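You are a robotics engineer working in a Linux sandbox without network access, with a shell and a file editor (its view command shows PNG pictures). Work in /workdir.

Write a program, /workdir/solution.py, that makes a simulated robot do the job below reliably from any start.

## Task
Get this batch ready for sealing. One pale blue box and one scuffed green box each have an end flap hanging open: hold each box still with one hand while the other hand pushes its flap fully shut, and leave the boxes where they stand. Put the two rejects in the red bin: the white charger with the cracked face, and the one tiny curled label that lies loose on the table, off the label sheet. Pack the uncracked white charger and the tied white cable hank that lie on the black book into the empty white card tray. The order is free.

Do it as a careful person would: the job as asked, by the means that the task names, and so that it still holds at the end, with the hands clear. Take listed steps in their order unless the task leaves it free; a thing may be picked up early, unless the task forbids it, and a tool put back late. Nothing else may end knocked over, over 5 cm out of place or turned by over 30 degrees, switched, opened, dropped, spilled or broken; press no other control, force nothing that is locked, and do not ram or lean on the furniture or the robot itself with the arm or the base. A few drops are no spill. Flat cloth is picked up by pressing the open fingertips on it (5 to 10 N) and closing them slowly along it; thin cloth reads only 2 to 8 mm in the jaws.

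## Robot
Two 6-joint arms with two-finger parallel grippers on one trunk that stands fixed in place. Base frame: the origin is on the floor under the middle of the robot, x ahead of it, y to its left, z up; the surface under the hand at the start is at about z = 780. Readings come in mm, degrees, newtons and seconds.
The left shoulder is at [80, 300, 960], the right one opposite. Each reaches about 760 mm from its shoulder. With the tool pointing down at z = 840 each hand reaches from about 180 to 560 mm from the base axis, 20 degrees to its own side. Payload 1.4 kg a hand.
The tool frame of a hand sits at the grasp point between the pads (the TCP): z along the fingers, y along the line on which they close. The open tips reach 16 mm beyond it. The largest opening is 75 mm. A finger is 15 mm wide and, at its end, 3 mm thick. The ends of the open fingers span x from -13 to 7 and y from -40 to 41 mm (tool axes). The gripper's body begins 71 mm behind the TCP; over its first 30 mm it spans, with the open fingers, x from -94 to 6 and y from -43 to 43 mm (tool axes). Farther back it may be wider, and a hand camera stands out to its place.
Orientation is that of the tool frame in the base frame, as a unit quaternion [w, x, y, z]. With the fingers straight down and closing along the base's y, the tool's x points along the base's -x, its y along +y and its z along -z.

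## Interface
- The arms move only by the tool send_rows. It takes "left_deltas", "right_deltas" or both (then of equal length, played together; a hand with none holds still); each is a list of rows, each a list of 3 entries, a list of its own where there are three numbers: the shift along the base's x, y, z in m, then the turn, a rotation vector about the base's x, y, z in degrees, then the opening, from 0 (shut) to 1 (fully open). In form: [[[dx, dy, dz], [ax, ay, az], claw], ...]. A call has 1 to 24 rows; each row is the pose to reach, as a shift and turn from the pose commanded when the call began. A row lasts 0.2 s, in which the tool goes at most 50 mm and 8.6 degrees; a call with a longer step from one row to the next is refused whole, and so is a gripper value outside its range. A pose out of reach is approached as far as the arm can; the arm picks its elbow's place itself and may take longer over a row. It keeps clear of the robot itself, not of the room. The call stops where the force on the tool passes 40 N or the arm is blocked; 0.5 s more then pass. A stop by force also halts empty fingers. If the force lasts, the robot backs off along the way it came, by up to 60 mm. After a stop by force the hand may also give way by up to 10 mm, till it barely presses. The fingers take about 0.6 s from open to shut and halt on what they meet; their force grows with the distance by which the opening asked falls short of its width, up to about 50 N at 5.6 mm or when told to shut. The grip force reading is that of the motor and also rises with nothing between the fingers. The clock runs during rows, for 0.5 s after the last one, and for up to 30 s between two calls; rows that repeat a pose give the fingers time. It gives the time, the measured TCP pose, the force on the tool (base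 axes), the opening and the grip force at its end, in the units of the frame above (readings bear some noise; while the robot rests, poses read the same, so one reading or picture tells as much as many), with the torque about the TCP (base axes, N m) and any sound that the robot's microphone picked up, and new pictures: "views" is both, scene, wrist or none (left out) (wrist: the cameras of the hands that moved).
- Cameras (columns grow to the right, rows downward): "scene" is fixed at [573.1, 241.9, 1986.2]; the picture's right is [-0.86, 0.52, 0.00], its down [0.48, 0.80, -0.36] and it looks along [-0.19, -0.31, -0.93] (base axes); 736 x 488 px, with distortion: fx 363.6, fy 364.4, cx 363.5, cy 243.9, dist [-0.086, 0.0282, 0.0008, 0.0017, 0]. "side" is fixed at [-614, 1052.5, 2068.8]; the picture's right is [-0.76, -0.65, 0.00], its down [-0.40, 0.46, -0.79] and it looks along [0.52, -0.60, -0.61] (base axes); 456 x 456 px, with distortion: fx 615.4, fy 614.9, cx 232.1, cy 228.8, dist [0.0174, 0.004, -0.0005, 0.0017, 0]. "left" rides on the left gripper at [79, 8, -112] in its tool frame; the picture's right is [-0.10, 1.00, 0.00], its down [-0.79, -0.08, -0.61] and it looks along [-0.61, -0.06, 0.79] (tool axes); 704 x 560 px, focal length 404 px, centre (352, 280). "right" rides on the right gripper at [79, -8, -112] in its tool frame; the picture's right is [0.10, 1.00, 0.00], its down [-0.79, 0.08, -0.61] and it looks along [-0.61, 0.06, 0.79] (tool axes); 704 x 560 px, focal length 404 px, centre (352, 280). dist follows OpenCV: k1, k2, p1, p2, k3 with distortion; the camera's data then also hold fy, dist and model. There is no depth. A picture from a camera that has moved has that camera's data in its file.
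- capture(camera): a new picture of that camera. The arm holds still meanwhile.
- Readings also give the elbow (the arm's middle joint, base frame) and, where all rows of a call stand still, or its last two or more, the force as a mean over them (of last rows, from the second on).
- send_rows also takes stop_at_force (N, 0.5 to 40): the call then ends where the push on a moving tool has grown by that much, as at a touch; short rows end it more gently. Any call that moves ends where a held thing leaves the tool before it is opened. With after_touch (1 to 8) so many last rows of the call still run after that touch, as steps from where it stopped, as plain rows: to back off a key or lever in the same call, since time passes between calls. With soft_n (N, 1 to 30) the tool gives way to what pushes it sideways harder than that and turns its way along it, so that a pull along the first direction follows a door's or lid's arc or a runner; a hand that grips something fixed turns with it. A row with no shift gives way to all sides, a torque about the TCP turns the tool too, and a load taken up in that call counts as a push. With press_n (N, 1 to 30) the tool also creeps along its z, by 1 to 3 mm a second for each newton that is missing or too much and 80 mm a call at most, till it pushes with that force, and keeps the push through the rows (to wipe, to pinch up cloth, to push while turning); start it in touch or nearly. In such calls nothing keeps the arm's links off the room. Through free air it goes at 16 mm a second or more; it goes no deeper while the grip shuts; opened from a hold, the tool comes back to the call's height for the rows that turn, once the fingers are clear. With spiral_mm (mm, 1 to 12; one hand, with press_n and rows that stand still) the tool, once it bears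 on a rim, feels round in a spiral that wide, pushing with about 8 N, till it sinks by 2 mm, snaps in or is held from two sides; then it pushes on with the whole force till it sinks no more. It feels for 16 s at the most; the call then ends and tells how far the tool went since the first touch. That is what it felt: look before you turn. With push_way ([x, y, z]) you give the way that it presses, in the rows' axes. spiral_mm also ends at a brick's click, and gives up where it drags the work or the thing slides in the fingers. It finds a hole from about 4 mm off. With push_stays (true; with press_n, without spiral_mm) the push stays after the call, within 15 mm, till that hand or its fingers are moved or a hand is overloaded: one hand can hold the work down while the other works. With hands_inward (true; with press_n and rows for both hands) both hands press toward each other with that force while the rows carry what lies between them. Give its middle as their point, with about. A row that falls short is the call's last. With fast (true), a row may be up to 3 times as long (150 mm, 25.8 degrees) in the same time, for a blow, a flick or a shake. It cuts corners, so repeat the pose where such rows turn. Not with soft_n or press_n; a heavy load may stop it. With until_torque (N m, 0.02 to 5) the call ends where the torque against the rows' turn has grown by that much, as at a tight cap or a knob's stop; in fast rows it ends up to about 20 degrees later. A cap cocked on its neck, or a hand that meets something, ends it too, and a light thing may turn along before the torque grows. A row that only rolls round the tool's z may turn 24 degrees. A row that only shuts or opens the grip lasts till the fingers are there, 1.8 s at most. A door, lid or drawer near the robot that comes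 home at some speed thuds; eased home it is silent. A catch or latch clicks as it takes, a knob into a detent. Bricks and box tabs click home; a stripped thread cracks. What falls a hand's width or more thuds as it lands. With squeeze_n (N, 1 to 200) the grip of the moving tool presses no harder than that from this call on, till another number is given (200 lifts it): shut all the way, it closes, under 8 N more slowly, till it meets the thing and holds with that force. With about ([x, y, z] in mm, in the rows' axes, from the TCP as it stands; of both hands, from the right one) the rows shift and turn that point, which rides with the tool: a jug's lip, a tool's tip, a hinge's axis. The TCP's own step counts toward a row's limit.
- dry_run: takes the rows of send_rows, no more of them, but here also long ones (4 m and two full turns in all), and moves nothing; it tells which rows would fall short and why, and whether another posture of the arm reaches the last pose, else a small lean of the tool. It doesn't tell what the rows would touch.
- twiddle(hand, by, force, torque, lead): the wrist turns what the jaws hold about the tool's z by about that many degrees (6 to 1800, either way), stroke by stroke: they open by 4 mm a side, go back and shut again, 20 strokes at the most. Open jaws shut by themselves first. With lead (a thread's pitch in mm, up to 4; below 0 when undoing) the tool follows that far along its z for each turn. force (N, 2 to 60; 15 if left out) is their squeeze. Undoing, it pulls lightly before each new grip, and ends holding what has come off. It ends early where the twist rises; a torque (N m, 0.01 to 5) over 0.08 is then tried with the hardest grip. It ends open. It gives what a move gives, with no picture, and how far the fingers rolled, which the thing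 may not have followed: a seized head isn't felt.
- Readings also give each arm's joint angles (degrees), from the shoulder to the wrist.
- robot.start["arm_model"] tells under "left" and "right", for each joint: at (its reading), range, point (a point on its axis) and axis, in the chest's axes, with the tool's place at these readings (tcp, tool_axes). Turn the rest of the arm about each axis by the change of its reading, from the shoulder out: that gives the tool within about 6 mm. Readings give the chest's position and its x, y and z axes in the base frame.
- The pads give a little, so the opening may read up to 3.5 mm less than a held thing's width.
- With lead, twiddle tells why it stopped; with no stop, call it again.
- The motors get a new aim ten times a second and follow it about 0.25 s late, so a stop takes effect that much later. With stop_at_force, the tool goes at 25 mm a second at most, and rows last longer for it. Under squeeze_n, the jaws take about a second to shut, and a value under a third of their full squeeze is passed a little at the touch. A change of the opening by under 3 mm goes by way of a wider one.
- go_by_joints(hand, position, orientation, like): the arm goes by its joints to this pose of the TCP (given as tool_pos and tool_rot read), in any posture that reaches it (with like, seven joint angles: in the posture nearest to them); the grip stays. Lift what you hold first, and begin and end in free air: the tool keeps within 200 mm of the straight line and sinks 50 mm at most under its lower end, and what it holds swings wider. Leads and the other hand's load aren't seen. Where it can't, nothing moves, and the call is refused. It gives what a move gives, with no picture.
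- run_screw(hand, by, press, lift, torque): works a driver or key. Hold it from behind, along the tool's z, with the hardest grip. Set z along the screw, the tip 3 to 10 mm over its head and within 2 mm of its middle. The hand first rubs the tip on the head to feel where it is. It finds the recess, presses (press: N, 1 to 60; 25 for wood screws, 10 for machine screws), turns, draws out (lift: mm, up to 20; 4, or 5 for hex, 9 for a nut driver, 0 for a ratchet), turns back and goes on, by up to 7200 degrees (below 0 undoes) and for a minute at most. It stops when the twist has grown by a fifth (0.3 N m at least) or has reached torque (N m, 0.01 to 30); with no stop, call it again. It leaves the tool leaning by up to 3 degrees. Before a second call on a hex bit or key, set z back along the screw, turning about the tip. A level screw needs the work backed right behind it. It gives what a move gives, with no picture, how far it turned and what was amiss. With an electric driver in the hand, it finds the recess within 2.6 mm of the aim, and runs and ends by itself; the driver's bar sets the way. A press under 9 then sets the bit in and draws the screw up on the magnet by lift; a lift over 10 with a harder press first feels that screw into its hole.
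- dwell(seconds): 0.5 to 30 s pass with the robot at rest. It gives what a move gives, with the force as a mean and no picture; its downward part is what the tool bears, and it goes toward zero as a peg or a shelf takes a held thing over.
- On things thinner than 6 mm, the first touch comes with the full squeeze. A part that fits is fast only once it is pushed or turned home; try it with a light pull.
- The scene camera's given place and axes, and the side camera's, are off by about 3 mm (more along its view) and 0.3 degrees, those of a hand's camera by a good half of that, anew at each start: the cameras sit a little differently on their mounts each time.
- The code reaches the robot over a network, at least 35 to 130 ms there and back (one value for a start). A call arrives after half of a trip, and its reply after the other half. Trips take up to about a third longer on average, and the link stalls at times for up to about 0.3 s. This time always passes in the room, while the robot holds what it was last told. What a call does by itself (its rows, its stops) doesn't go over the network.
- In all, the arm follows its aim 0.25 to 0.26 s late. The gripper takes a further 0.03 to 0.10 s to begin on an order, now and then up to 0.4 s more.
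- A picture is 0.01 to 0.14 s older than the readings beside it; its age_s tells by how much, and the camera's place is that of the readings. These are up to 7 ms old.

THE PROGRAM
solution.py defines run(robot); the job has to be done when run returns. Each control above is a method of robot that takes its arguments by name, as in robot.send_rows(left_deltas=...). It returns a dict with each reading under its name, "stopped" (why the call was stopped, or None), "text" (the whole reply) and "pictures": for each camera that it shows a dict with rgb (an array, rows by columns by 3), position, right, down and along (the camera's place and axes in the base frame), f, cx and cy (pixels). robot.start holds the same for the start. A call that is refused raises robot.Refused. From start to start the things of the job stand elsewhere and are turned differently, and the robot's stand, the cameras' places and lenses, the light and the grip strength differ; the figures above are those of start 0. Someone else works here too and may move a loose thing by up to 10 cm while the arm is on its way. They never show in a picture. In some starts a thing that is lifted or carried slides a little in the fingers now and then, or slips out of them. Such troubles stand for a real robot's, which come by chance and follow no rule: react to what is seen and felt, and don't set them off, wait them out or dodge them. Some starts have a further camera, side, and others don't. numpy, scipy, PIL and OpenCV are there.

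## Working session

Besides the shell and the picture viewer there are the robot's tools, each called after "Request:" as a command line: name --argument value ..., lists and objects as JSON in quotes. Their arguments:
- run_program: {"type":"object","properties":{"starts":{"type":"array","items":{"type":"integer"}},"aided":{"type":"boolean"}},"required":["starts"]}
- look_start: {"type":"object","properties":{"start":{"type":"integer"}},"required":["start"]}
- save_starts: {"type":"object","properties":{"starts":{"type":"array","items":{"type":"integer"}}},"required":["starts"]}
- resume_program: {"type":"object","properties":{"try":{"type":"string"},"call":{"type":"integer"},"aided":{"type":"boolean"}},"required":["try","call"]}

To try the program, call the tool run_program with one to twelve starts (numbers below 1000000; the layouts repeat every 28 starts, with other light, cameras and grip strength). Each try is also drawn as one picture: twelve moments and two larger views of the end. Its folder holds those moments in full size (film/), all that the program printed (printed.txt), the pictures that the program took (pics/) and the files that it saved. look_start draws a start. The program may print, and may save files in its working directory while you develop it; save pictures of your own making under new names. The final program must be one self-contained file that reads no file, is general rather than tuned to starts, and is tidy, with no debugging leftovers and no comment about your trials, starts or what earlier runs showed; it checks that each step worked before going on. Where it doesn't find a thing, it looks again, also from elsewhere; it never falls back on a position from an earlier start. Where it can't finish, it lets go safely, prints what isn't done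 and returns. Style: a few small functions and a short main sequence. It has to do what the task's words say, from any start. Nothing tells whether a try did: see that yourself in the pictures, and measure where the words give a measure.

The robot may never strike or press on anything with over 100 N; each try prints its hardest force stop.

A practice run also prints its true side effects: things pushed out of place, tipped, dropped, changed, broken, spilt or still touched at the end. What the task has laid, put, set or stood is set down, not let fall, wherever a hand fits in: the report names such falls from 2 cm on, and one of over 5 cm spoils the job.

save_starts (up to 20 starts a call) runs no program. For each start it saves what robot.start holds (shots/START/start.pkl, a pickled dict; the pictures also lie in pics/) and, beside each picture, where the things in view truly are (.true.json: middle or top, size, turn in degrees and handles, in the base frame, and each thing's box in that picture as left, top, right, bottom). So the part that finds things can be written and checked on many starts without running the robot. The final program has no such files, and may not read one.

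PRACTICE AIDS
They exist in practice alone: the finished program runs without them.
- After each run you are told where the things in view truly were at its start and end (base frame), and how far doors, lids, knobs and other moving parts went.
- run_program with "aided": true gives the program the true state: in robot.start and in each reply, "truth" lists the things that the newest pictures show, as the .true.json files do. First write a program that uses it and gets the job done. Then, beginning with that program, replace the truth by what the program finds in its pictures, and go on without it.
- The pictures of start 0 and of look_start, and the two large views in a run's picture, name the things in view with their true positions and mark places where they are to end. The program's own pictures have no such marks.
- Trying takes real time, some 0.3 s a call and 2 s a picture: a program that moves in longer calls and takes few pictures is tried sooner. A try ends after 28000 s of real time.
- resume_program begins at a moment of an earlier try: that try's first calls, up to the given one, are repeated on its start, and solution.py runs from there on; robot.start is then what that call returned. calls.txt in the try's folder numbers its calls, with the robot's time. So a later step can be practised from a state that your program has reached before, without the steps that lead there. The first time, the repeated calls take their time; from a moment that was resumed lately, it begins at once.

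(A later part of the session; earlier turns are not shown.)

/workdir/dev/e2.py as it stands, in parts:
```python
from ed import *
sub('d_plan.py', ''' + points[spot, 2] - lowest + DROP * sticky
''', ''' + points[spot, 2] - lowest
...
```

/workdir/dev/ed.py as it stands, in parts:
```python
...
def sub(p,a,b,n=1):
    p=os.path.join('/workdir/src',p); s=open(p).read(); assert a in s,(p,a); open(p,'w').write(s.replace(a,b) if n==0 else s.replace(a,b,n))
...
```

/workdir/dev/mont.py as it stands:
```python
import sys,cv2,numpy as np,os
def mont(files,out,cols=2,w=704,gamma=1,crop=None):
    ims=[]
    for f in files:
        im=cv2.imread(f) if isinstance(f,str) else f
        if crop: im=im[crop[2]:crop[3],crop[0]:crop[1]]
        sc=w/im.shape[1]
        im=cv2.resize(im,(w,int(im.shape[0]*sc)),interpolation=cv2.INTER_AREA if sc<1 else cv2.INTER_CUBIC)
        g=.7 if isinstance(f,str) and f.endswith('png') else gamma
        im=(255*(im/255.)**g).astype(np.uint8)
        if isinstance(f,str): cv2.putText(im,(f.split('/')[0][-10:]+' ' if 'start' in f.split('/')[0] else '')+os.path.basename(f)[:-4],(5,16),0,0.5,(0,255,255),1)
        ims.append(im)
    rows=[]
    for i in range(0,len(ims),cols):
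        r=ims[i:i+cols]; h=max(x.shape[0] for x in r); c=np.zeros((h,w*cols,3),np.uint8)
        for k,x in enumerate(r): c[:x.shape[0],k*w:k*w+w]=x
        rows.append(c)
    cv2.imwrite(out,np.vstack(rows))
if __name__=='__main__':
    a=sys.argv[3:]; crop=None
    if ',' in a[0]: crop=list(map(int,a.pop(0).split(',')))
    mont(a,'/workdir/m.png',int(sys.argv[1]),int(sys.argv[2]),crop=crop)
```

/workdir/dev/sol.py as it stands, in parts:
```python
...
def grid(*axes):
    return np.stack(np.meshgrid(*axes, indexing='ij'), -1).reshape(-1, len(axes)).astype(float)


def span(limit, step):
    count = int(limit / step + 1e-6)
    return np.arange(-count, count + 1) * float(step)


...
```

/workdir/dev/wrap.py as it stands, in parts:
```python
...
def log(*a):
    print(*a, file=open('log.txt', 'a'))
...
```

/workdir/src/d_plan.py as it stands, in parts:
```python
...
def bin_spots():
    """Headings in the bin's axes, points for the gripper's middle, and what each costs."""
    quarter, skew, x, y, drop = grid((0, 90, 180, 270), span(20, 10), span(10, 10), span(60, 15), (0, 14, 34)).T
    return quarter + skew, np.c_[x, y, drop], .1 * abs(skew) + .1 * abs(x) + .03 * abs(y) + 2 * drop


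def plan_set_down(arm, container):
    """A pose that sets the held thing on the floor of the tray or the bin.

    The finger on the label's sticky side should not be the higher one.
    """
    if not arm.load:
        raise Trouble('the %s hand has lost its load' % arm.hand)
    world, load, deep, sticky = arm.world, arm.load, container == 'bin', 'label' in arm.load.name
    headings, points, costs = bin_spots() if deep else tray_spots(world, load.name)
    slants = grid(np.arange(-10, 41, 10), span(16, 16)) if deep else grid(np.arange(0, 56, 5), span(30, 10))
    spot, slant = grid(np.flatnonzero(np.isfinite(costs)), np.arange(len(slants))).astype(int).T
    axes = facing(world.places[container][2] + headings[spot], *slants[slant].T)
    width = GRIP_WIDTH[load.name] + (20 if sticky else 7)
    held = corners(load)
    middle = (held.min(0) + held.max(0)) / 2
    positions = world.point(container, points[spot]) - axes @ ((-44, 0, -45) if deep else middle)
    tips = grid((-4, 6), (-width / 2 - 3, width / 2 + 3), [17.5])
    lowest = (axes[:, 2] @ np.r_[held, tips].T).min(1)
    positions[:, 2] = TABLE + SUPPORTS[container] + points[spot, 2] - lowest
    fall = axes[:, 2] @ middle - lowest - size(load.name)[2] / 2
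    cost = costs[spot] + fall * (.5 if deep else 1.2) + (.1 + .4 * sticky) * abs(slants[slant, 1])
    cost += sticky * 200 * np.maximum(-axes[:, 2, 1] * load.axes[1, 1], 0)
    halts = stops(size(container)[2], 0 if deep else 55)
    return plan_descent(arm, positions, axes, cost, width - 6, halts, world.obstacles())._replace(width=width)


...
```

```bash
cd /workdir/dev && L1="0 1 2 3 4 5 6 7 8 9 10 11 12 13"; L2="14 15 16 18 19 20 21 22 23 24 25 26 27"; export OMP_NUM_THREADS=1 OPENBLAS_NUM_THREADS=1; cat > e3.py <<'EOF'
from ed import *
sub('d_plan.py', 'span(10, 10), span(60, 15), (0, 14, 34))', 'span(10, 10), span(75, 15), (0, 14, 34))')
sub('d_plan.py', 'grid(np.arange(-10, 41, 10), span(16, 16))', 'grid(np.arange(-10, 51, 10), span(16, 16))')
EOF
python3 e3.py && sh mk.sh; (python3 tp.py l $L1 > /tmp/tr1.txt & python3 tp.py l $L2 > /tmp/tr2.txt; wait); cat /tmp/tr1.txt /tmp/tr2.txt
```

```text
0 label: c4 h90 t-0 l0 z801 sl29 rm9 > c10 h-51 t-10 l0 z805 sl8 rm9 d10 | crack: c13 h-55 t35 l0 z800 sl43 rm8 > c14 h-51 t-0 l0 z818 sl9 rm9 d35 13s
1 label: c5 h90 t-0 l0 z801 sl20 rm9 > c21 h23 t50 l-16 z804 sl20 rm7 d52 | crack: c13 h9 t25 l-4 z802 sl25 rm8 > c39 h-147 t-10 l16 z825 sl2 rm3 d40 10s
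2 label: c4 h90 t-0 l0 z801 sl28 rm9 > c5 h-4 t20 l0 z806 sl32 rm9 d20 | crack: c6 h-11 t10 l0 z800 sl26 rm7 > c7 h-14 t10 l0 z804 sl19 rm3 d0 6s
3 label: c30 h90 t-5 l0 z801 sl24 rm1 > c6 h-24 t20 l0 z807 sl31 rm9 d25 | crack: c4 h5 t5 l0 z799 sl20 rm8 > c8 h-24 t20 l0 z809 sl32 rm7 d15 8s
4 label: c5 h90 t-0 l0 z801 sl21 rm9 > c14 h44 t30 l0 z806 sl8 rm5 d30 | crack: c13 h-105 t20 l0 z800 sl10 rm8 > c12 h-116 t20 l16 z810 sl12 rm5 d16 9s
5 label: c4 h-90 t-0 l0 z801 sl25 rm9 > c5 h-6 t20 l0 z806 sl29 rm9 d20 | crack: c6 h-40 t10 l0 z800 sl20 rm8 > c9 h4 t10 l0 z804 sl15 rm3 d0 8s
6 label: c4 h90 t-0 l0 z801 sl25 rm9 > c20 h44 t40 l-16 z806 sl14 rm8 d43 | crack: c9 h-19 t25 l0 z800 sl45 rm8 > c16 h-116 t30 l16 z811 sl8 rm8 d17 11s
7 label: c4 h90 t-0 l0 z801 sl26 rm9 > c7 h56 t-10 l0 z805 sl9 rm9 d10 | crack: c7 h-95 t-0 l0 z799 sl13 rm8 > c6 h-124 t-0 l0 z803 sl8 rm9 d0 7s
8 label: c5 h-90 t-0 l0 z801 sl19 rm9 > c7 h-128 t-10 l-0 z805 sl9 rm9 d10 | crack: c8 h-33 t15 l0 z800 sl19 rm8 > c8 h52 t20 l0 z806 sl9 rm9 d5 8s
9 label: c25 h100 t-10 l0 z801 sl23 rm4 > c5 h83 t-10 l0 z805 sl13 rm8 d0 | crack: c6 h-14 t10 l0 z800 sl20 rm8 > c6 h-87 t10 l-0 z804 sl12 rm9 d0 6s
10 label: c15 h70 t-0 l0 z801 sl14 rm7 > c6 h-37 t20 l0 z806 sl24 rm9 d20 | crack: c17 h-105 t-5 l4 z802 sl5 rm8 > c10 h-37 t20 l0 z816 sl23 rm9 d25 7s
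11 label: c10 h-100 t-0 l0 z801 sl24 rm8 > c8 h-94 t40 l0 z806 sl25 rm7 d40 | crack: c8 h66 t15 l0 z800 sl33 rm8 > c17 h76 t-0 l0 z810 sl5 rm3 d15 13s
12 label: c4 h90 t-0 l0 z801 sl29 rm9 > c7 h89 t-0 l0 z805 sl8 rm9 d0 | crack: c4 h10 t5 l0 z799 sl21 rm8 > c13 h-91 t-10 l0 z810 sl9 rm7 d15 10s
13 label: c9 h80 t-0 l0 z801 sl19 rm8 > c16 h-75 t50 l0 z803 sl16 rm5 d50 | crack: c19 h-1 t15 l-12 z807 sl16 rm7 > c20 h95 t-10 l-16 z822 sl7 rm4 d25 10s
14 label: c13 h100 t-0 l0 z801 sl20 rm5 > c7 h71 t-10 l0 z805 sl8 rm9 d10 | crack: c10 h-72 t10 l0 z800 sl10 rm8 > c7 h-109 t10 l0 z804 sl8 rm9 d0 6s
15 label: c5 h90 t-0 l0 z801 sl20 rm9 > c10 h-53 t-10 l0 z805 sl9 rm9 d10 | crack: c9 h-110 t-0 l0 z799 sl8 rm8 > c13 h-63 t-10 l0 z807 sl9 rm2 d10 12s
16 label: c5 h-90 t-0 l0 z801 sl19 rm9 > c6 h24 t20 l0 z806 sl22 rm9 d20 | crack: c18 h53 t20 l-8 z805 sl14 rm8 > c7 h24 t20 l0 z812 sl20 rm7 d8 6s
18 label: c12 h-90 t15 l0 z802 sl30 rm9 > c9 h1 t40 l0 z805 sl51 rm7 d25 | crack: c14 h-101 t-0 l8 z804 sl23 rm7 > c12 h1 t-0 l0 z811 sl9 rm7 d8 10s
19 label: c5 h90 t-0 l0 z801 sl20 rm9 > c7 h75 t-10 l0 z805 sl13 rm8 d10 | crack: c18 h13 t15 l-8 z805 sl8 rm8 > c9 h-95 t20 l0 z813 sl14 rm9 d9 6s
20 label: c4 h90 t-0 l0 z801 sl29 rm9 > c4 h69 t-10 l0 z805 sl13 rm9 d10 | crack: c19 h37 t30 l-8 z805 sl56 rm7 > c11 h59 t20 l-16 z816 sl16 rm6 d13 7s
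21 label: c4 h90 t-0 l0 z801 sl23 rm9 > c6 h-9 t20 l0 z806 sl26 rm9 d20 | crack: c7 h45 t10 l0 z800 sl15 rm8 > c10 h-9 t30 l0 z811 sl42 rm7 d20 6s
22 label: c4 h90 t-0 l0 z801 sl25 rm9 > c9 h32 t-10 l0 z805 sl10 rm8 d10 | crack: c15 h-5 t40 l0 z799 sl23 rm6 > c15 h22 t-0 l0 z821 sl9 rm9 d40 13s
23 label: c6 h90 t-0 l0 z801 sl30 rm7 > c12 h-90 t40 l0 z805 sl35 rm7 d40 | crack: c16 h23 t45 l0 z799 sl36 rm6 > c15 h-0 t10 l0 z817 sl17 rm5 d35 12s
24 label: c7 h-90 t5 l0 z801 sl22 rm9 > c5 h-76 t30 l0 z806 sl15 rm9 d25 | crack: c11 h-28 t30 l0 z800 sl51 rm8 > c10 h-66 t40 l0 z807 sl32 rm3 d10 8s
25 label: c10 h-90 t5 l0 z801 sl20 rm6 > c5 h-2 t10 l0 z806 sl20 rm9 d5 | crack: c7 h27 t5 l0 z799 sl11 rm8 > c7 h-2 t20 l0 z809 sl29 rm9 d15 6s
26 label: c9 h80 t-0 l0 z801 sl18 rm8 > c7 h75 t-10 l0 z805 sl8 rm9 d10 | crack: c9 h-17 t15 l0 z800 sl21 rm6 > c14 h65 t20 l-16 z811 sl15 rm5 d17 11s
27 label: c13 h-90 t15 l0 z802 sl16 rm9 > c9 h-2 t40 l0 z805 sl57 rm7 d25 | crack: c13 h50 t10 l0 z800 sl9 rm5 > c14 h-2 t-0 l0 z808 sl9 rm5 d10 12s
```

Request:
run_program --starts '[1009,1021,1019,1023,1026]'

```text
start 1009: the program ran to its end; ended at 557 s after 291 calls; force stops 0; side effects: none; picture: runs/074_start1009/film.png
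truly, at the start (base frame, mm): unsealed speaker box middle [570.0, -160.0, 811.0], turned -90.0 degrees; flap of the unsealed speaker box middle [479.0, -160.0, 801.0], turned to 51.4 degrees (shut 0.0, open 70.0); scuffed charger box middle [420.0, 10.0, 799.0], turned 0.0 degrees; flap of the scuffed charger box middle [420.0, -78.0, 802.0], turned to 47.6 degrees (shut 0.0, open 70.0); cracked wall charger middle [597.0, -421.0, 793.0], turned -81.0 degrees; reject bin top [548.0, -615.0, 784.0], turned 123.0 degrees; curled stray label middle [480.0, -300.0, 780.0], turned -90.0 degrees; wall charger middle [533.0, 371.0, 806.0], turned -149.0 degrees; card tray inside top [570.0, 138.0, 782.0], turned 3.0 degrees; tied cable hank middle [590.0, 284.0, 801.0], turned -67.0 degrees; curled stray label end middle [474.0, -300.0, 784.0], turned to -64.0 degrees (shut 0.0, open 90.0); tally book middle [550.0, 320.0, 786.0], turned 0.0 degrees; rear flap of the scuffed charger box middle [420.0, 84.0, 796.0], turned to 0.0 degrees (shut 0.0, open 70.0); card tray middle [570.0, 138.0, 793.0], turned 3.0 degrees; flap of the sealed charger box marked b middle [698.0, -269.0, 799.0], turned to 0.0 degrees (shut 0.0, open 70.0); flap of the sealed speaker box marked f middle [708.0, -381.0, 874.0], turned to -0.0 degrees (shut 0.0, open 70.0)
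truly, at the end (base frame, mm): unsealed speaker box middle [575.0, -161.0, 811.0], turned -90.0 degrees; flap of the unsealed speaker box middle [509.0, -160.0, 812.0], turned to -0.0 degrees (shut 0.0, open 70.0); scuffed charger box middle [420.0, 10.0, 799.0], turned 0.0 degrees; flap of the scuffed charger box middle [420.0, -64.0, 796.0], turned to 0.0 degrees (shut 0.0, open 70.0); cracked wall charger middle [537.0, -599.0, 797.0], turned -157.0 degrees; reject bin top [550.0, -615.0, 784.0], turned 123.0 degrees; wall charger middle [558.0, 158.0, 797.0], turned -80.0 degrees; card tray inside top [570.0, 138.0, 782.0], turned 3.0 degrees; tied cable hank middle [575.0, 109.0, 791.0], turned -86.0 degrees
truly, parts that move: flap of the unsealed speaker box turns from 0 (shut) to 70 (open) degrees: 51.4 at the start, -0 to 51.5 on the way, -0 at the end; flap of the scuffed charger box turns from 0 (shut) to 70 (open) degrees: 47.6 at the start, -0 to 48.3 on the way, 0 at the end; curled stray label end turns from 0 (shut) to 90 (open) degrees: -64 at the start, -89.1 to 0.4 on the way, 0.4 at the end; rear flap of the scuffed charger box turns from 0 (shut) to 70 (open) degrees: 0 at the start, 0 to 0 on the way, 0 at the end; flap of the sealed charger box marked b turns from 0 (shut) to 70 (open) degrees: 0 at the start, 0 to 0 on the way, 0 at the end; flap of the sealed speaker box marked f turns from 0 (shut) to 70 (open) degrees: -0 at the start, -0 to -0 on the way, -0 at the end; flap of the loosely sealed speaker box turns from 0 (shut) to 70 (open) degrees: -0 at the start, -0 to -0 on the way, -0 at the end; end of the label in the first column of the first  turns from 0 (shut) to 90 (open) degrees: -0 at the start, -0 to -0 on the way, -0 at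 the end

start 1021: the program ran to its end; ended at 611 s after 319 calls; force stops 0; side effects: none; picture: runs/074_start1021/film.png
truly, at the start (base frame, mm): unsealed speaker box middle [570.0, -160.0, 811.0], turned -90.0 degrees; flap of the unsealed speaker box middle [479.0, -160.0, 801.0], turned to 51.4 degrees (shut 0.0, open 70.0); scuffed charger box middle [420.0, 10.0, 799.0], turned 0.0 degrees; flap of the scuffed charger box middle [420.0, -78.0, 802.0], turned to 47.6 degrees (shut 0.0, open 70.0); cracked wall charger middle [587.0, -309.0, 793.0], turned 89.0 degrees; reject bin top [585.0, -484.0, 784.0], turned 5.0 degrees; curled stray label middle [480.0, -300.0, 780.0], turned -90.0 degrees; wall charger middle [537.0, 372.0, 806.0], turned 1.0 degrees; card tray inside top [716.0, 165.0, 782.0], turned 88.0 degrees; tied cable hank middle [554.0, 299.0, 801.0], turned -102.0 degrees; curled stray label end middle [474.0, -300.0, 784.0], turned to -64.0 degrees (shut 0.0, open 90.0); tally book middle [550.0, 320.0, 786.0], turned 0.0 degrees; rear flap of the scuffed charger box middle [420.0, 84.0, 796.0], turned to 0.0 degrees (shut 0.0, open 70.0); reject bin middle [585.0, -484.0, 842.0], turned 5.0 degrees; seal label middle [696.0, -269.0, 811.0], turned 97.0 degrees; flap of the sealed charger box marked c middle [702.0, -271.0, 832.0], turned to 0.0 degrees (shut 0.0, open 70.0)
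truly, at the end (base frame, mm): unsealed speaker box middle [572.0, -161.0, 811.0], turned -90.0 degrees; flap of the unsealed speaker box middle [507.0, -160.0, 812.0], turned to -0.0 degrees (shut 0.0, open 70.0); scuffed charger box middle [420.0, 10.0, 799.0], turned 0.0 degrees; flap of the scuffed charger box middle [420.0, -64.0, 796.0], turned to 0.0 degrees (shut 0.0, open 70.0); cracked wall charger middle [613.0, -503.0, 797.0], turned 175.0 degrees; reject bin top [586.0, -484.0, 784.0], turned 5.0 degrees; wall charger middle [712.0, 188.0, 797.0], turned -94.0 degrees; card tray inside top [716.0, 162.0, 782.0], turned 89.0 degrees; tied cable hank middle [712.0, 133.0, 791.0], turned -91.0 degrees
truly, parts that move: flap of the unsealed speaker box turns from 0 (shut) to 70 (open) degrees: 51.4 at the start, -0 to 51.5 on the way, -0 at the end; flap of the scuffed charger box turns from 0 (shut) to 70 (open) degrees: 47.6 at the start, -0 to 47.9 on the way, 0 at the end; curled stray label end turns from 0 (shut) to 90 (open) degrees: -64 at the start, -110.7 to -64 on the way, -110.7 at the end; rear flap of the scuffed charger box turns from 0 (shut) to 70 (open) degrees: 0 at the start, 0 to 0 on the way, 0 at the end; flap of the sealed charger box marked c turns from 0 (shut) to 70 (open) degrees: 0 at the start, 0 to 0 on the way, 0 at the end; seal end of the sealed speaker box marked f turns from 0 (shut) to 90 (open) degrees: 90 at the start, 90 to 90 on the way, 90 at the end; flap of the sealed speaker box marked f turns from 0 (shut) to 70 (open) degrees: -0 at the start, -0 to -0 on the way, -0 at the end; end of the label in the first column of the first  turns from 0 (shut) to 90 (open) degrees: -0 at the start, -0 to -0 on the way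, -0 at the end

start 1019: the program ran to its end; ended at 587 s after 262 calls; force stops 0; side effects: none; picture: runs/074_start1019/film.png
truly, at the start (base frame, mm): unsealed speaker box middle [470.0, -160.0, 811.0], turned -90.0 degrees; flap of the unsealed speaker box middle [379.0, -160.0, 801.0], turned to 51.4 degrees (shut 0.0, open 70.0); scuffed charger box middle [320.0, 10.0, 799.0], turned 0.0 degrees; flap of the scuffed charger box middle [320.0, -78.0, 802.0], turned to 47.6 degrees (shut 0.0, open 70.0); cracked wall charger middle [428.0, -286.0, 793.0], turned -24.0 degrees; curled stray label middle [380.0, -300.0, 780.0], turned -90.0 degrees; wall charger middle [461.0, 388.0, 806.0], turned 105.0 degrees; card tray inside top [485.0, 93.0, 782.0], turned 93.0 degrees; tied cable hank middle [464.0, 296.0, 801.0], turned 114.0 degrees; curled stray label end middle [374.0, -300.0, 784.0], turned to -64.0 degrees (shut 0.0, open 90.0); tally book middle [450.0, 320.0, 786.0], turned 0.0 degrees; pocket speaker middle [476.0, -160.0, 805.0], turned -90.0 degrees; flap of the sealed charger box marked c middle [602.0, -271.0, 832.0], turned to 0.0 degrees (shut 0.0, open 70.0); seal label middle [596.0, -269.0, 811.0], turned 97.0 degrees; seal label middle [598.0, -258.0, 820.0], turned -83.0 degrees; seal end of the sealed charger box marked b middle [601.0, -269.0, 816.0], turned to 90.3 degrees (shut 0.0, open 90.0)
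truly, at the end (base frame, mm): unsealed speaker box middle [471.0, -160.0, 811.0], turned -90.0 degrees; flap of the unsealed speaker box middle [405.0, -160.0, 812.0], turned to -0.0 degrees (shut 0.0, open 70.0); scuffed charger box middle [320.0, 11.0, 799.0], turned 0.0 degrees; flap of the scuffed charger box middle [320.0, -63.0, 796.0], turned to 0.0 degrees (shut 0.0, open 70.0); cracked wall charger middle [433.0, -653.0, 797.0], turned -12.0 degrees; wall charger middle [464.0, 82.0, 797.0], turned 3.0 degrees; card tray inside top [485.0, 93.0, 782.0], turned 93.0 degrees; tied cable hank middle [520.0, 94.0, 791.0], turned 3.0 degrees; reject bin middle [450.0, -608.0, 842.0], turned -4.0 degrees
truly, parts that move: flap of the unsealed speaker box turns from 0 (shut) to 70 (open) degrees: 51.4 at the start, -0 to 51.5 on the way, -0 at the end; flap of the scuffed charger box turns from 0 (shut) to 70 (open) degrees: 47.6 at the start, -0 to 47.8 on the way, 0 at the end; curled stray label end turns from 0 (shut) to 90 (open) degrees: -64 at the start, -89.8 to 84.9 on the way, -0 at the end; flap of the sealed charger box marked c turns from 0 (shut) to 70 (open) degrees: 0 at the start, 0 to 0 on the way, 0 at the end; seal end of the sealed charger box marked b turns from 0 (shut) to 90 (open) degrees: 90.3 at the start, 90.3 to 90.3 on the way, 90.3 at the end; flap of the sealed speaker box marked f turns from 0 (shut) to 70 (open) degrees: -0 at the start, -0 to -0 on the way, -0 at the end; rear flap of the scuffed charger box turns from 0 (shut) to 70 (open) degrees: 0 at the start, 0 to 0 on the way, 0 at the end; end of the label in the first column of the first  turns from 0 (shut) to 90 (open) degrees: -0 at the start, -0 to -0 on the way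, -0 at the end

start 1023: the program ran to its end; ended at 613 s after 320 calls; force stops 0; side effects: none; picture: runs/074_start1023/film.png
truly, at the start (base frame, mm): unsealed speaker box middle [570.0, -160.0, 811.0], turned -90.0 degrees; flap of the unsealed speaker box middle [479.0, -160.0, 801.0], turned to 51.4 degrees (shut 0.0, open 70.0); scuffed charger box middle [420.0, 10.0, 799.0], turned 0.0 degrees; flap of the scuffed charger box middle [420.0, -78.0, 802.0], turned to 47.6 degrees (shut 0.0, open 70.0); cracked wall charger middle [576.0, -319.0, 793.0], turned -20.0 degrees; reject bin top [404.0, -513.0, 784.0], turned 37.0 degrees; curled stray label middle [480.0, -300.0, 780.0], turned -90.0 degrees; wall charger middle [544.0, 352.0, 806.0], turned 57.0 degrees; card tray inside top [588.0, 52.0, 782.0], turned 30.0 degrees; tied cable hank middle [565.0, 249.0, 801.0], turned -164.0 degrees; curled stray label end middle [474.0, -300.0, 784.0], turned to -64.0 degrees (shut 0.0, open 90.0); tally book middle [550.0, 320.0, 786.0], turned 0.0 degrees; reject bin middle [404.0, -513.0, 842.0], turned 37.0 degrees; rear flap of the scuffed charger box middle [420.0, 84.0, 796.0], turned to 0.0 degrees (shut 0.0, open 70.0); flap of the sealed charger box marked b middle [698.0, -269.0, 799.0], turned to 0.0 degrees (shut 0.0, open 70.0); seal end of the sealed speaker box marked f middle [711.0, -382.0, 903.0], turned to 90.0 degrees (shut 0.0, open 90.0)
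truly, at the end (base frame, mm): unsealed speaker box middle [574.0, -160.0, 811.0], turned -90.0 degrees; flap of the unsealed speaker box middle [508.0, -161.0, 812.0], turned to -0.0 degrees (shut 0.0, open 70.0); scuffed charger box middle [420.0, 11.0, 799.0], turned 0.0 degrees; flap of the scuffed charger box middle [420.0, -63.0, 796.0], turned to 0.0 degrees (shut 0.0, open 70.0); cracked wall charger middle [404.0, -511.0, 797.0], turned 37.0 degrees; reject bin top [406.0, -516.0, 784.0], turned 37.0 degrees; wall charger middle [617.0, 46.0, 797.0], turned 34.0 degrees; card tray inside top [584.0, 50.0, 782.0], turned 30.0 degrees; tied cable hank middle [555.0, 37.0, 791.0], turned -157.0 degrees; reject bin middle [406.0, -516.0, 842.0], turned 37.0 degrees
truly, parts that move: flap of the unsealed speaker box turns from 0 (shut) to 70 (open) degrees: 51.4 at the start, -0 to 51.5 on the way, -0 at the end; flap of the scuffed charger box turns from 0 (shut) to 70 (open) degrees: 47.6 at the start, -0 to 47.9 on the way, 0 at the end; curled stray label end turns from 0 (shut) to 90 (open) degrees: -64 at the start, -91 to 2.5 on the way, 2.4 at the end; rear flap of the scuffed charger box turns from 0 (shut) to 70 (open) degrees: 0 at the start, 0 to 0 on the way, 0 at the end; flap of the sealed charger box marked b turns from 0 (shut) to 70 (open) degrees: 0 at the start, 0 to 0 on the way, 0 at the end; seal end of the sealed speaker box marked f turns from 0 (shut) to 90 (open) degrees: 90 at the start, 90 to 90 on the way, 90 at the end; flap of the loosely sealed speaker box turns from 0 (shut) to 70 (open) degrees: -0 at the start, -0 to -0 on the way, -0 at the end; end of the label in the first column of the first  turns from 0 (shut) to 90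 (open) degrees: -0 at the start, -0 to -0 on the way, -0 at the end

start 1026: the program ran to its end; ended at 597 s after 314 calls; force stops 0; side effects: none; picture: runs/074_start1026/film.png
truly, at the start (base frame, mm): unsealed speaker box middle [470.0, -210.0, 811.0], turned -90.0 degrees; flap of the unsealed speaker box middle [379.0, -210.0, 801.0], turned to 51.4 degrees (shut 0.0, open 70.0); scuffed charger box middle [320.0, -40.0, 799.0], turned 0.0 degrees; flap of the scuffed charger box middle [320.0, -128.0, 802.0], turned to 47.6 degrees (shut 0.0, open 70.0); cracked wall charger middle [539.0, -331.0, 793.0], turned -11.0 degrees; reject bin top [449.0, -515.0, 784.0], turned 91.0 degrees; curled stray label middle [380.0, -350.0, 780.0], turned -90.0 degrees; wall charger middle [428.0, 336.0, 806.0], turned 23.0 degrees; card tray inside top [505.0, -2.0, 782.0], turned 170.0 degrees; tied cable hank middle [464.0, 229.0, 801.0], turned 174.0 degrees; curled stray label end middle [374.0, -350.0, 784.0], turned to -64.0 degrees (shut 0.0, open 90.0); tally book middle [450.0, 270.0, 786.0], turned 0.0 degrees; pocket speaker middle [476.0, -210.0, 805.0], turned -90.0 degrees; flap of the sealed charger box marked c middle [602.0, -321.0, 832.0], turned to 0.0 degrees (shut 0.0, open 70.0); flap of the sealed charger box marked b middle [598.0, -319.0, 799.0], turned to 0.0 degrees (shut 0.0, open 70.0); reject bin middle [449.0, -515.0, 842.0], turned 91.0 degrees
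truly, at the end (base frame, mm): unsealed speaker box middle [470.0, -210.0, 811.0], turned -90.0 degrees; flap of the unsealed speaker box middle [405.0, -210.0, 812.0], turned to -0.0 degrees (shut 0.0, open 70.0); scuffed charger box middle [320.0, -39.0, 799.0], turned 0.0 degrees; flap of the scuffed charger box middle [320.0, -113.0, 796.0], turned to 0.0 degrees (shut 0.0, open 70.0); cracked wall charger middle [461.0, -516.0, 797.0], turned 91.0 degrees; reject bin top [450.0, -515.0, 784.0], turned 91.0 degrees; wall charger middle [520.0, 19.0, 797.0], turned 82.0 degrees; card tray inside top [505.0, -2.0, 782.0], turned 169.0 degrees; tied cable hank middle [501.0, -37.0, 791.0], turned -104.0 degrees; reject bin middle [450.0, -515.0, 842.0], turned 91.0 degrees
truly, parts that move: flap of the unsealed speaker box turns from 0 (shut) to 70 (open) degrees: 51.4 at the start, -0 to 51.6 on the way, -0 at the end; flap of the scuffed charger box turns from 0 (shut) to 70 (open) degrees: 47.6 at the start, -0 to 47.8 on the way, 0 at the end; curled stray label end turns from 0 (shut) to 90 (open) degrees: -64 at the start, -90 to -22.9 on the way, -22.9 at the end; flap of the sealed charger box marked c turns from 0 (shut) to 70 (open) degrees: 0 at the start, 0 to 0 on the way, 0 at the end; flap of the sealed charger box marked b turns from 0 (shut) to 70 (open) degrees: 0 at the start, 0 to 0 on the way, 0 at the end; flap of the sealed speaker box marked f turns from 0 (shut) to 70 (open) degrees: -0 at the start, -0 to -0 on the way, -0 at the end; end of the label in the first column of the first  turns from 0 (shut) to 90 (open) degrees: -0 at the start, -0 to -0 on the way, -0 at the end; end of the label in the second column of the first turns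 from 0 (shut) to 90 (open) degrees: -0 at the start, -0 to -0 on the way, -0 at the end
```

```bash
cd /workdir/dev; python3 sm.py 074; cat crop.py | head -30; for s in 1009 1021 1019 1023 1026; do echo "== $s"; cat ../runs/074_start$s/printed.txt | head; grep -n "clings\|lies_there\|set_down right\|pick_up right" ../runs/074_start$s/log.txt | cut -c1-150; done
```

```text
== 074_start1009 END calls 291 clock 557.3 cpu 148
  @93     93 LOST [ 611.3 -425.1  845. ] 0.0 stopped in row 2 (right hand): the held thing left the tool; the commanded pose is now the measured one 
  @93 !! pick_up right cracked charger bin the cracked charger slipped from the fingers
  @95 > search right cracked charger cracked charger on edge @95
  @250 ['left hand out of reach, approached as far as the arm can: row 5 (row 5: the arm would meet the other arm; short by 30.0 mm and 0.0 degrees)']
   lower -1 -3 -3 0 1 1 1 2 1
== 074_start1019 END calls 262 clock 586.7 cpu 196
  @42 !! pick_up right label bin the label is no longer where it was
   lower 2 -4 1 -1 1 0 -2 1
== 074_start1021 END calls 319 clock 611.2 cpu 155
   lower -1 -1 0 -0 1 3 -2 2
== 074_start1023 END calls 320 clock 612.7 cpu 153
   lower 0 -4 1 -0 -1 2 2 2
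== 074_start1026 END calls 314 clock 596.9 cpu 158
  @161 !! pick_up left charger tray the charger is no longer where it was
   lower 0 -0 1 3 -0 3 1 4
"""python3 crop.py x y run:n,n,... : crops around a table point"""
import sys
from ds import *
P=np.array([float(sys.argv[1]),float(sys.argv[2]),782.]); ims=[]; R=float(os.environ.get('R',30))
for a in sys.argv[3:]:
    if '@' in a: P=np.array([*map(float,a[1:].split(',')),782.]); continue
    run,ns=a.split(':'); ns=list(map(int,ns.split(',')))
    for l,get in looks(run):
        if l['n'] in ns:
            p,W=get(); u=p.project(P); r=int(R/p.pixel_size(P))
            im=cv2.getRectSubPix(p.rgb[...,::-1].copy(),(2*r,2*r),tuple(map(float,u))); im=(255*(cv2.resize(im,(200,200),interpolation=cv2.INTER_CUBIC)/255)**.7).astype(np.uint8)
            cv2.putText(im,run[2:3]+run[9:]+':%d'%l['n'],(3,15),0,.5,(0,255,255),1); ims.append(im)
ims+=[0*ims[0]]*(-len(ims)%6); cv2.imwrite('/workdir/m.png',np.vstack([np.hstack(ims[i:i+6]) for i in range(0,len(ims),6)]))
== 1009
75:> pick_up right label bin @37
95:> set_down right bin @50
96:  plan_set_down right bin [ 575.2 -620.4  806.5] head -147 tilt -10 lean 16 w 32 cost 35 slack 3 4.2s
121:  =clings False
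127:  =lies_there True
128:> pick_up right cracked charger bin @73
152:!! pick_up right cracked charger bin the cracked charger slipped from the fingers
160:> pick_up right cracked charger bin @97
184:> set_down right bin @115
185:  plan_set_down right bin [ 538.2 -616.9  830.1] head -67 tilt 20 lean 16 w 53 cost 67 slack 4 6.5s
219:  =lies_there True
273:  =lies_there True
325:  =lies_there True
== 1021
75:> pick_up right label bin @37
95:> set_down right bin @50
96:  plan_set_down right bin [ 598.1 -566.2  802.8] head -76 tilt 50 lean 0 w 32 cost 16 slack 13 3.2s
125:  =clings True
132:  =clings True
139:  =clings True
148:  =clings True
156:  =clings True
163:  =clings True
176:  =lies_there False
180:  =lies_there True
181:> pick_up right cracked charger bin @126
205:> set_down right bin @144
206:  plan_set_down right bin [ 611.9 -505.9  823.9] head 94 tilt -10 lean -16 w 53 cost 23 slack 7 5.9s
235:  =lies_there True
287:  =lies_there False
291:  =lies_there True
344:  =lies_there True
== 1019
83:> pick_up right label bin @39
91:!! pick_up right label bin the label is no longer where it was
94:> pick_up right label bin @45
119:> set_down right bin @61
120:  plan_set_down right bin [ 438.4 -645.1  803.3] head 75 tilt -10 lean 0 w 32 cost 9 slack 7 3.1s
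150:  =clings False
156:  =lies_there True
157:> pick_up right cracked charger bin @89
178:> set_down right bin @104
179:  plan_set_down right bin [ 438.4 -645.2  811.5] head 75 tilt -10 lean 0 w 53 cost 17 slack 6 8.4s
211:  =lies_there True
260:  =lies_there True
307:  =lies_there True
== 1023
74:> pick_up right label bin @36
93:> set_down right bin @48
94:  plan_set_down right bin [ 451.9 -578.3  802.8] head -56 tilt 40 lean 0 w 32 cost 11 slack 53 4.7s
124:  =clings True
131:  =clings True
138:  =clings True
145:  =clings True
152:  =clings True
159:  =clings True
172:  =lies_there True
173:> pick_up right cracked charger bin @119
199:> set_down right bin @139
200:  plan_set_down right bin [ 399.8 -504.   807.8] head -54 tilt -10 lean 0 w 53 cost 10 slack 9 4.2s
234:  =lies_there True
290:  =lies_there True
345:  =lies_there True
== 1026
74:> pick_up right label bin @35
93:> set_down right bin @47
94:  plan_set_down right bin [ 520.6 -515.6  804.9] head 2 tilt 40 lean 0 w 32 cost 9 slack 54 4.5s
122:  =clings True
129:  =clings True
136:  =clings True
143:  =clings True
150:  =clings True
157:  =clings True
169:  =lies_there False
173:  =lies_there True
174:> pick_up right cracked charger bin @117
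194:> set_down right bin @131
195:  plan_set_down right bin [ 450.8 -515.5  812.2] head 2 tilt -0 lean 0 w 53 cost 10 slack 9 4.3s
229:  =lies_there True
299:  =lies_there True
354:  =lies_there True
```

```bash
cd /workdir/dev; cat cl3.py | head -40; ls ../runs/074_start1021/pics | head -50; sed -n 110,180p ../runs/074_start1021/log.txt | cut -c1-170
```

```text
from ds import *
data=pickle.load(open('cl.pkl','rb'))
ez={d[0].split('start')[1].split(':')[0]:d[2:4] for d in data}
def pics(r): return sorted(glob.glob('/workdir/runs/%s/pics/*.png'%r))
for r,ks,pos in (('069_start147',(2,3),1),('066_start154',(2,3,4,5,7,9),1),('063_start154',(2,4),1),('061_start154',(5,),1),('068_start154',(2,3),1),('068_start154',(-1,),0),('064_start147',(-1,),0),('067_start154',(-1,),0)):
    for k in ks: data.append((r+':k%d'%k,pics(r)[k],*ez[r[9:]],bool(pos)))
def rule(picture,width):
    tones = picture.at(grid(span(11, 1) - 1, span(width / 2 + 14, 1), [TIP[2]]))
    fingers = picture.at(grid([3], np.array([-1, 1]) * (width / 2 + 4), (-20, -12, -4)))
    fl=np.median(tones[:,2]); fb=np.median(fingers[:,0])
    return [round(float(fl),2),round(float(np.median(tones[:,0])-fb),2),round(float(np.median(fingers[:,2])),2)]+[int(((tones[:,2]<a)&(tones[:,0]>fb+b)).sum()) for a,b in ((.35,.4),(.4,.45))]
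ims=[]
for tag,f,eye,zero,pos in data:
    d=json.load(open(f[:-4]+'.json')); d['rgb']=cv2.imread(f)[...,::-1].copy(); p=Picture(d); p.position,p.axes=eye; p.tones-=zero
    print(tag[:3]+tag[9:],'POS' if pos else '   ',int(clings(p,32)),rule(p,32))
    im=d['rgb'][...,::-1].copy(); im=(255*(im/255)**.6).astype(np.uint8)
    cv2.polylines(im,[p.project(np.array([(-14,-30,16),(-14,30,16),(10,30,16),(10,-30,16)])).astype(np.int32)],True,(0,255,0),1)
    im=im[232-65:232+45,352-100:352+100].copy(); cv2.putText(im,tag[1:3]+'_'+tag[9:],(3,12),0,.45,(0,255,255),1); ims.append(im)
ims+=[0*ims[0]]*(-len(ims)%7); cv2.imwrite('/workdir/m.png',np.vstack([np.hstack(ims[i:i+7]) for i in range(0,len(ims),7)]))
000_left.json
000_left.png
000_right.json
000_right.png
000_scene.json
000_scene.png
000_side.json
000_side.png
006_scene.json
006_scene.png
010_left.json
010_left.png
012_left.json
012_left.png
016_left.json
016_left.png
019_left.json
019_left.png
028_right.json
028_right.png
032_right.json
032_right.png
034_right.json
034_right.png
038_right.json
038_right.png
042_scene.json
042_scene.png
046_right.json
046_right.png
049_right.json
049_right.png
052_right.json
052_right.png
063_right.json
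063_right.png
068_right.json
068_right.png
071_right.json
071_right.png
089_right.json
089_right.png
097_right.json
097_right.png
105_right.json
105_right.png
115_right.json
115_right.png
123_right.json
123_right.png
    59 160.1 r 1 [ 585.9 -555.9  898.9] err [ 0.2 -1.   0.8] 0.2 F [-1.6  0.4  1. ] w 0.0 G 
    60 162.3 r 1 [ 595.2 -566.4  866.8] err [-2.4  2.7 -3.8] 0.8 F [-7.   2.2 -0.8] w 0.0 G 
    61 163.0 r 1 [ 595.2 -566.4  863. ] err [ 1.2 -2.2  2.3] 0.7 F [-2.4  1.6 -0.8] w 0.0 G 
    62 163.8 r 1 [ 595.2 -566.4  865.4] err [ 1.1 -1.  -1.9] 0.4 F [0.6 0.1 0.3] w 0.0 G 
    63 165.7 r 1 [ 595.2 -566.4  834.8] err [-0.  -0.1  4.5] 0.4 F [0.6 0.5 2. ] w 0.0 G 
    64 166.6 r 1 [ 595.2 -566.4  834.8] err [ 1.1  1.4 -1. ] 0.5 F [-7.6  0.9  1.3] w 0.0 G 
    65 168.2 r 1 [ 595.2 -566.4  814.8] err [-2.  -0.1 -2.4] 0.7 F [-0.8 -0.1  0.5] w 0.0 G 
    66 168.9 r 1 [ 595.2 -566.4  812.4] err [ 1.1 -0.9  1.6] 0.5 F [ 0.2 -1.2  1. ] w 0.0 G 
  =lower -0.809109152546057
    67 170.3 r 1 [ 596.3 -567.3  814. ] err [ 0.2  0.  -0.9] 0.2 F [-0.3 -0.5  1.3] w 31.8 G 
    68 171.8 r 1 [ 596.5 -567.2  793.1] err [ 1.3 -1.3  5.6] 0.7 F [-5.3  1.   1.7] w 31.8  
    69 172.8 r 1 [ 596.5 -567.2  793.1] err [ 3.8 -3.1  5.6] 1.3 F [2.5 0.1 1.9] w 31.8  
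    70 173.8 r 1 [ 600.3 -570.3  793.1] err [ 0.8 -0.3  5. ] 0.5 F [-4.7  1.1  4.5] w 31.8  
    71 175.8 r 1 [ 596.5 -567.2  853.1] err [-11.9   5.4 -35. ] 3.8 F [-7.1  0.4 -2. ] w 31.8  
    72 176.8 r 1 [ 596.5 -567.2  853.1] err [1.3 1.4 1.5] 0.3 F [ 3.  -0.7 -2.4] w 31.8  
  =clings True
    74 178.8 r 1 [ 596.5 -567.2  801.1] err [ 5.5 -3.  20.2] 2.0 F [-6.9  2.5  2.6] w 31.8  
    75 179.8 r 1 [ 596.5 -567.2  801.1] err [ 0.4  0.5 -0.7] 0.3 F [ 5.3 -2.5  1.3] w 31.8  
    76 180.7 r 1 [ 596.9 -566.8  800.4] err [-1.8  0.  -1.7] 0.6 F [-6.4  1.1  1.1] w 0.0 G 
    77 181.7 r 1 [ 595.1 -566.7  798.8] err [ 1.   0.3 -0.2] 0.3 F [-5.   1.1  0.5] w 31.8 G 
    78 183.7 r 1 [ 596.5 -567.2  853.1] err [ -4.6   0.3 -19.8] 1.8 F [ 5.9 -1.4 -1.8] w 31.8  
    79 184.6 r 1 [ 596.5 -567.2  853.1] err [ 0.4 -0.3  0.5] 0.3 F [-3.5  0.2 -1.7] w 31.8  
  =clings True
    81 186.8 r 1 [ 596.5 -567.2  801.1] err [ 2.9 -1.5 17.7] 1.9 F [-2.4  1.1  1.6] w 31.8  
    82 187.5 r 1 [ 596.5 -567.2  801.1] err [-1.   0.3  0.9] 0.2 F [-9.2  2.8  2.4] w 31.8  
    83 188.5 r 1 [ 595.5 -567.   802.1] err [ 0.2  0.9 -1. ] 0.3 F [-6.2  1.8  1.2] w 0.0 G 
    84 189.4 r 1 [ 595.7 -566.   801. ] err [-0.1  0.1 -0.4] 0.2 F [-7.3  1.6  0.3] w 31.8 G 
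    85 191.4 r 1 [ 596.5 -567.2  853.1] err [ -3.3   1.4 -18.8] 1.5 F [ 2.3 -1.2 -3.1] w 31.8  
    86 192.2 r 1 [ 596.5 -567.2  853.1] err [0.9 0.8 1.1] 0.2 F [-1.5  1.  -2.4] w 31.8  
  =clings True
    88 194.2 r 1 [ 596.5 -567.2  801.1] err [ 5.  -2.5 21.5] 1.9 F [-7.9  3.5  2.2] w 31.8  
    89 195.2 r 1 [ 596.5 -567.2  801.1] err [-0.7 -0.2 -2.7] 0.2 F [-10.3   2.4   2.3] w 31.8  
    90 195.9 r 1 [ 596.5 -567.2  801.1] err [-0.1 -0.2 -1.3] 0.2 F [-1.   1.2  0.8] w 31.8  
    91 196.9 r 1 [ 596.4 -567.5  799.8] err [-0.  -0.1 -0.1] 0.2 F [ 1.4 -0.6  0.4] w 0.0 G 
    92 197.8 r 1 [ 596.4 -567.5  799.7] err [-0.  -0.1  0. ] 0.2 F [ 1.6 -0.7  1.1] w 31.8 G 
    93 199.8 r 1 [ 596.5 -567.2  853.1] err [ -6.3   2.9 -18.6] 1.7 F [ 1.6 -1.  -2. ] w 31.8  
    94 200.8 r 1 [ 596.5 -567.2  853.1] err [ 3.9 -1.4  5.3] 0.3 F [12.9 -2.8 -1.2] w 31.8  
    95 201.7 r 1 [ 596.5 -567.2  853.1] err [ 0.4  1.2 -1.5] 0.2 F [-2.8  0.4 -1.2] w 31.8  
  =clings True
    97 203.8 r 1 [ 596.5 -567.2  801.1] err [ 1.7 -0.6 17.2] 1.5 F [-7.6  2.   2.4] w 31.8  
    98 204.5 r 1 [ 596.5 -567.2  801.1] err [-0.8 -0.7 -2.7] 0.4 F [-14.   4.   2.] w 31.8  
    99 205.6 r 1 [ 596.5 -567.2  801.1] err [ 0.2 -0.6 -2.1] 0.3 F [-0.4 -0.8 -1. ] w 31.8  
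   100 206.5 r 1 [ 596.7 -567.8  799. ] err [-0.4 -0.4 -0.2] 0.2 F [-3.8  1.  -0.1] w 0.0 G 
   101 207.5 r 1 [ 596.3 -568.2  798.8] err [-0.  -0.1  0.1] 0.0 F [-3.7  0.9 -0.5] w 31.8 G 
   102 209.5 r 1 [ 596.5 -567.2  853.1] err [ -4.1   0.1 -15.9] 1.8 F [ 6.6 -2.  -2. ] w 31.8  
   103 210.2 r 1 [ 596.5 -567.2  853.1] err [ 1.7 -0.3  4.2] 0.7 F [ 9.4 -2.6 -0.3] w 31.8  
  =clings True
   105 212.4 r 1 [ 596.5 -567.2  801.1] err [ 2.6 -0.1 17.6] 1.0 F [-5.9  1.3  2.1] w 31.8  
   106 213.2 r 1 [ 596.5 -567.2  801.1] err [1.  0.9 0.1] 0.4 F [-7.8  1.4  2.3] w 31.8  
   107 214.2 r 1 [ 597.5 -566.4  801.2] err [-0.3 -0.5 -0.2] 0.0 F [-2.3  0.5  1.5] w 0.0 G 
   108 215.3 r 1 [ 597.2 -566.9  801. ] err [ 0.   0.1 -2.1] 0.4 F [-6.4  0.3  1.9] w 31.8 G 
   109 217.3 r 1 [ 596.5 -567.2  853.1] err [ -4.6   2.6 -18.7] 1.5 F [ 0.1 -0.6 -2.2] w 31.8  
   110 218.1 r 1 [ 596.5 -567.2  853.1] err [ 1.2 -1.6 -0.7] 0.4 F [-7.7  1.6 -0.9] w 31.8  
  =clings True
   112 220.1 r 1 [ 596.5 -567.2  801.1] err [ 3.9 -0.6 23. ] 1.7 F [0.7 0.2 2.6] w 31.8  
   113 221.1 r 1 [ 596.5 -567.2  801.1] err [-2.1  0.1 -2.7] 0.5 F [-3.8  1.3  1.8] w 31.8  
   114 221.8 r 1 [ 596.5 -567.2  801.1] err [-0.2 -0.3 -2.4] 0.4 F [-10.5   3.2   1.5] w 31.8  
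   115 222.8 r 1 [ 596.3 -567.5  798.8] err [0.4 0.2 0.2] 0.2 F [-5.   1.4  1.3] w 0.0 G 
   116 224.6 r 1 [ 596.7 -567.3  799. ] err [-0.4 -0.4  0.2] 0.0 F [-0.4  0.  -0.1] w 31.8 G 
   117 226.1 r 1 [ 595.2 -566.4  834.8] err [ -1.4  -0.1 -15.9] 1.2 F [-5.7  1.7 -1.1] w 31.8  
   118 226.9 r 1 [ 595.2 -566.4  834.8] err [1.2 0.7 2.8] 0.4 F [ 3.5 -0.8 -1.1] w 31.8  
   119 228.2 r 1 [ 595.2 -566.4  866.8] err [-0.7 -0.1 -3. ] 0.5 F [-3.4  1.1 -1.7] w 31.8  
   120 229.8 r 1 [ 585.9 -555.9  898.9] err [ 1.3 -1.4  1.6] 0.4 F [ 3.8 -1.8 -1.5] w 31.8  
   121 231.6 r 1 [ 579.5 -532.2  930.9] err [ 0.2 -0.   0.8] 0.5 F [ 6.  -2.2  0.2] w 31.8  
   122 233.3 r 1 [ 567.4 -503.9  968. ] err [-0.4  0.3 -3. ] 1.0 F [ 0.1 -0.6 -1.6] w 31.8  
  look 123 right True 1.00/13 jump [-1.   0.1 -0.9] 0.2
  =lies_there False
   124 235.7 r 8 [ 525.2 -499.5  974.5] err [3.  1.  7.2] 1.4 F [ 2.9 -1.3  0.8] w 74.5  
   125 236.5 r 1 [ 525.2 -499.5  974.5] err [-0.7  0.9  1.9] 0.2 F [10.8 -2.5  3.9] w 74.5  
  look 126 right True 0.96/25 jump [-0.4  0.2  0.3] 0.2
  =lies_there True
```

```bash
cd /workdir/dev; cat > mc.py <<'EOF'
import sys,re,glob,cv2,numpy as np
from ds import *
ims=[]
for run in sys.argv[1:]:
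    L=open('/workdir/runs/%s/log.txt'%run).read().split('\n')
    calls=open('/workdir/runs/%s/calls.txt'%run).read().split('\n')
    fs=sorted(glob.glob('/workdir/runs/%s/pics/*_right.png'%run)); print(run,[f[-13:-10] for f in fs])
EOF
python3 mc.py 074_start1021 074_start1023 074_start1026; grep -n capture ../runs/074_start1021/calls.txt | head -24 | cut -c1-80
```

```text
074_start1021 ['000', '028', '032', '034', '038', '046', '049', '052', '063', '068', '071', '089', '097', '105', '115', '123', '131', '144', '148', '151', '154', '167', '171', '173', '190', '286', '288', '321', '332', '348']
074_start1023 ['000', '029', '031', '036', '040', '045', '048', '051', '061', '066', '070', '089', '096', '104', '112', '120', '127', '140', '144', '147', '162', '166', '169', '190', '289', '291', '324', '334', '349']
074_start1026 ['000', '027', '030', '034', '038', '044', '047', '050', '060', '064', '067', '084', '092', '100', '107', '115', '123', '135', '138', '141', '143', '154', '159', '162', '182', '288', '290', '318', '330', '345']
5:5 12.0 s capture
8:8 28.1 s capture
10:10 30.8 s capture
13:13 35.2 s capture
16:16 39.1 s capture
23:23 67.0 s capture
26:26 70.7 s capture
28:28 74.4 s capture
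31:31 78.7 s capture
34:34 88.9 s capture
37:37 94.3 s capture
39:39 111.3 s capture
41:41 118.5 s capture
50:50 134.3 s capture
54:54 153.2 s capture
57:57 155.9 s capture
73:73 176.8 s capture
80:80 184.7 s capture
87:87 192.2 s capture
96:96 201.8 s capture
104:104 210.3 s capture
111:111 218.1 s capture
123:123 233.4 s capture
126:126 236.6 s capture
```

```bash
cd /workdir/dev; cat > mc.py <<'EOF'
import sys,cv2,numpy as np
ims=[]
for a in sys.argv[1:]:
    run,ns=a.split(':')
    for n in ns.split(','):
        im=cv2.imread('/workdir/runs/%s/pics/%03d_right.png'%(run,int(n))); im=(255*(im/255)**.7).astype(np.uint8)[40:400,152:552].copy()
        cv2.putText(im,run[9:]+':'+n,(3,15),0,.5,(0,255,255),1); ims.append(im)
ims+=[0*ims[0]]*(-len(ims)%4); cv2.imwrite('/workdir/m.png',np.vstack([np.hstack(ims[i:i+4]) for i in range(0,len(ims),4)]))
EOF
python3 mc.py 074_start1021:89,131,144,148 074_start1023:89,96,127,140 074_start1026:84,123,135,138
```

```text
(no output)
```

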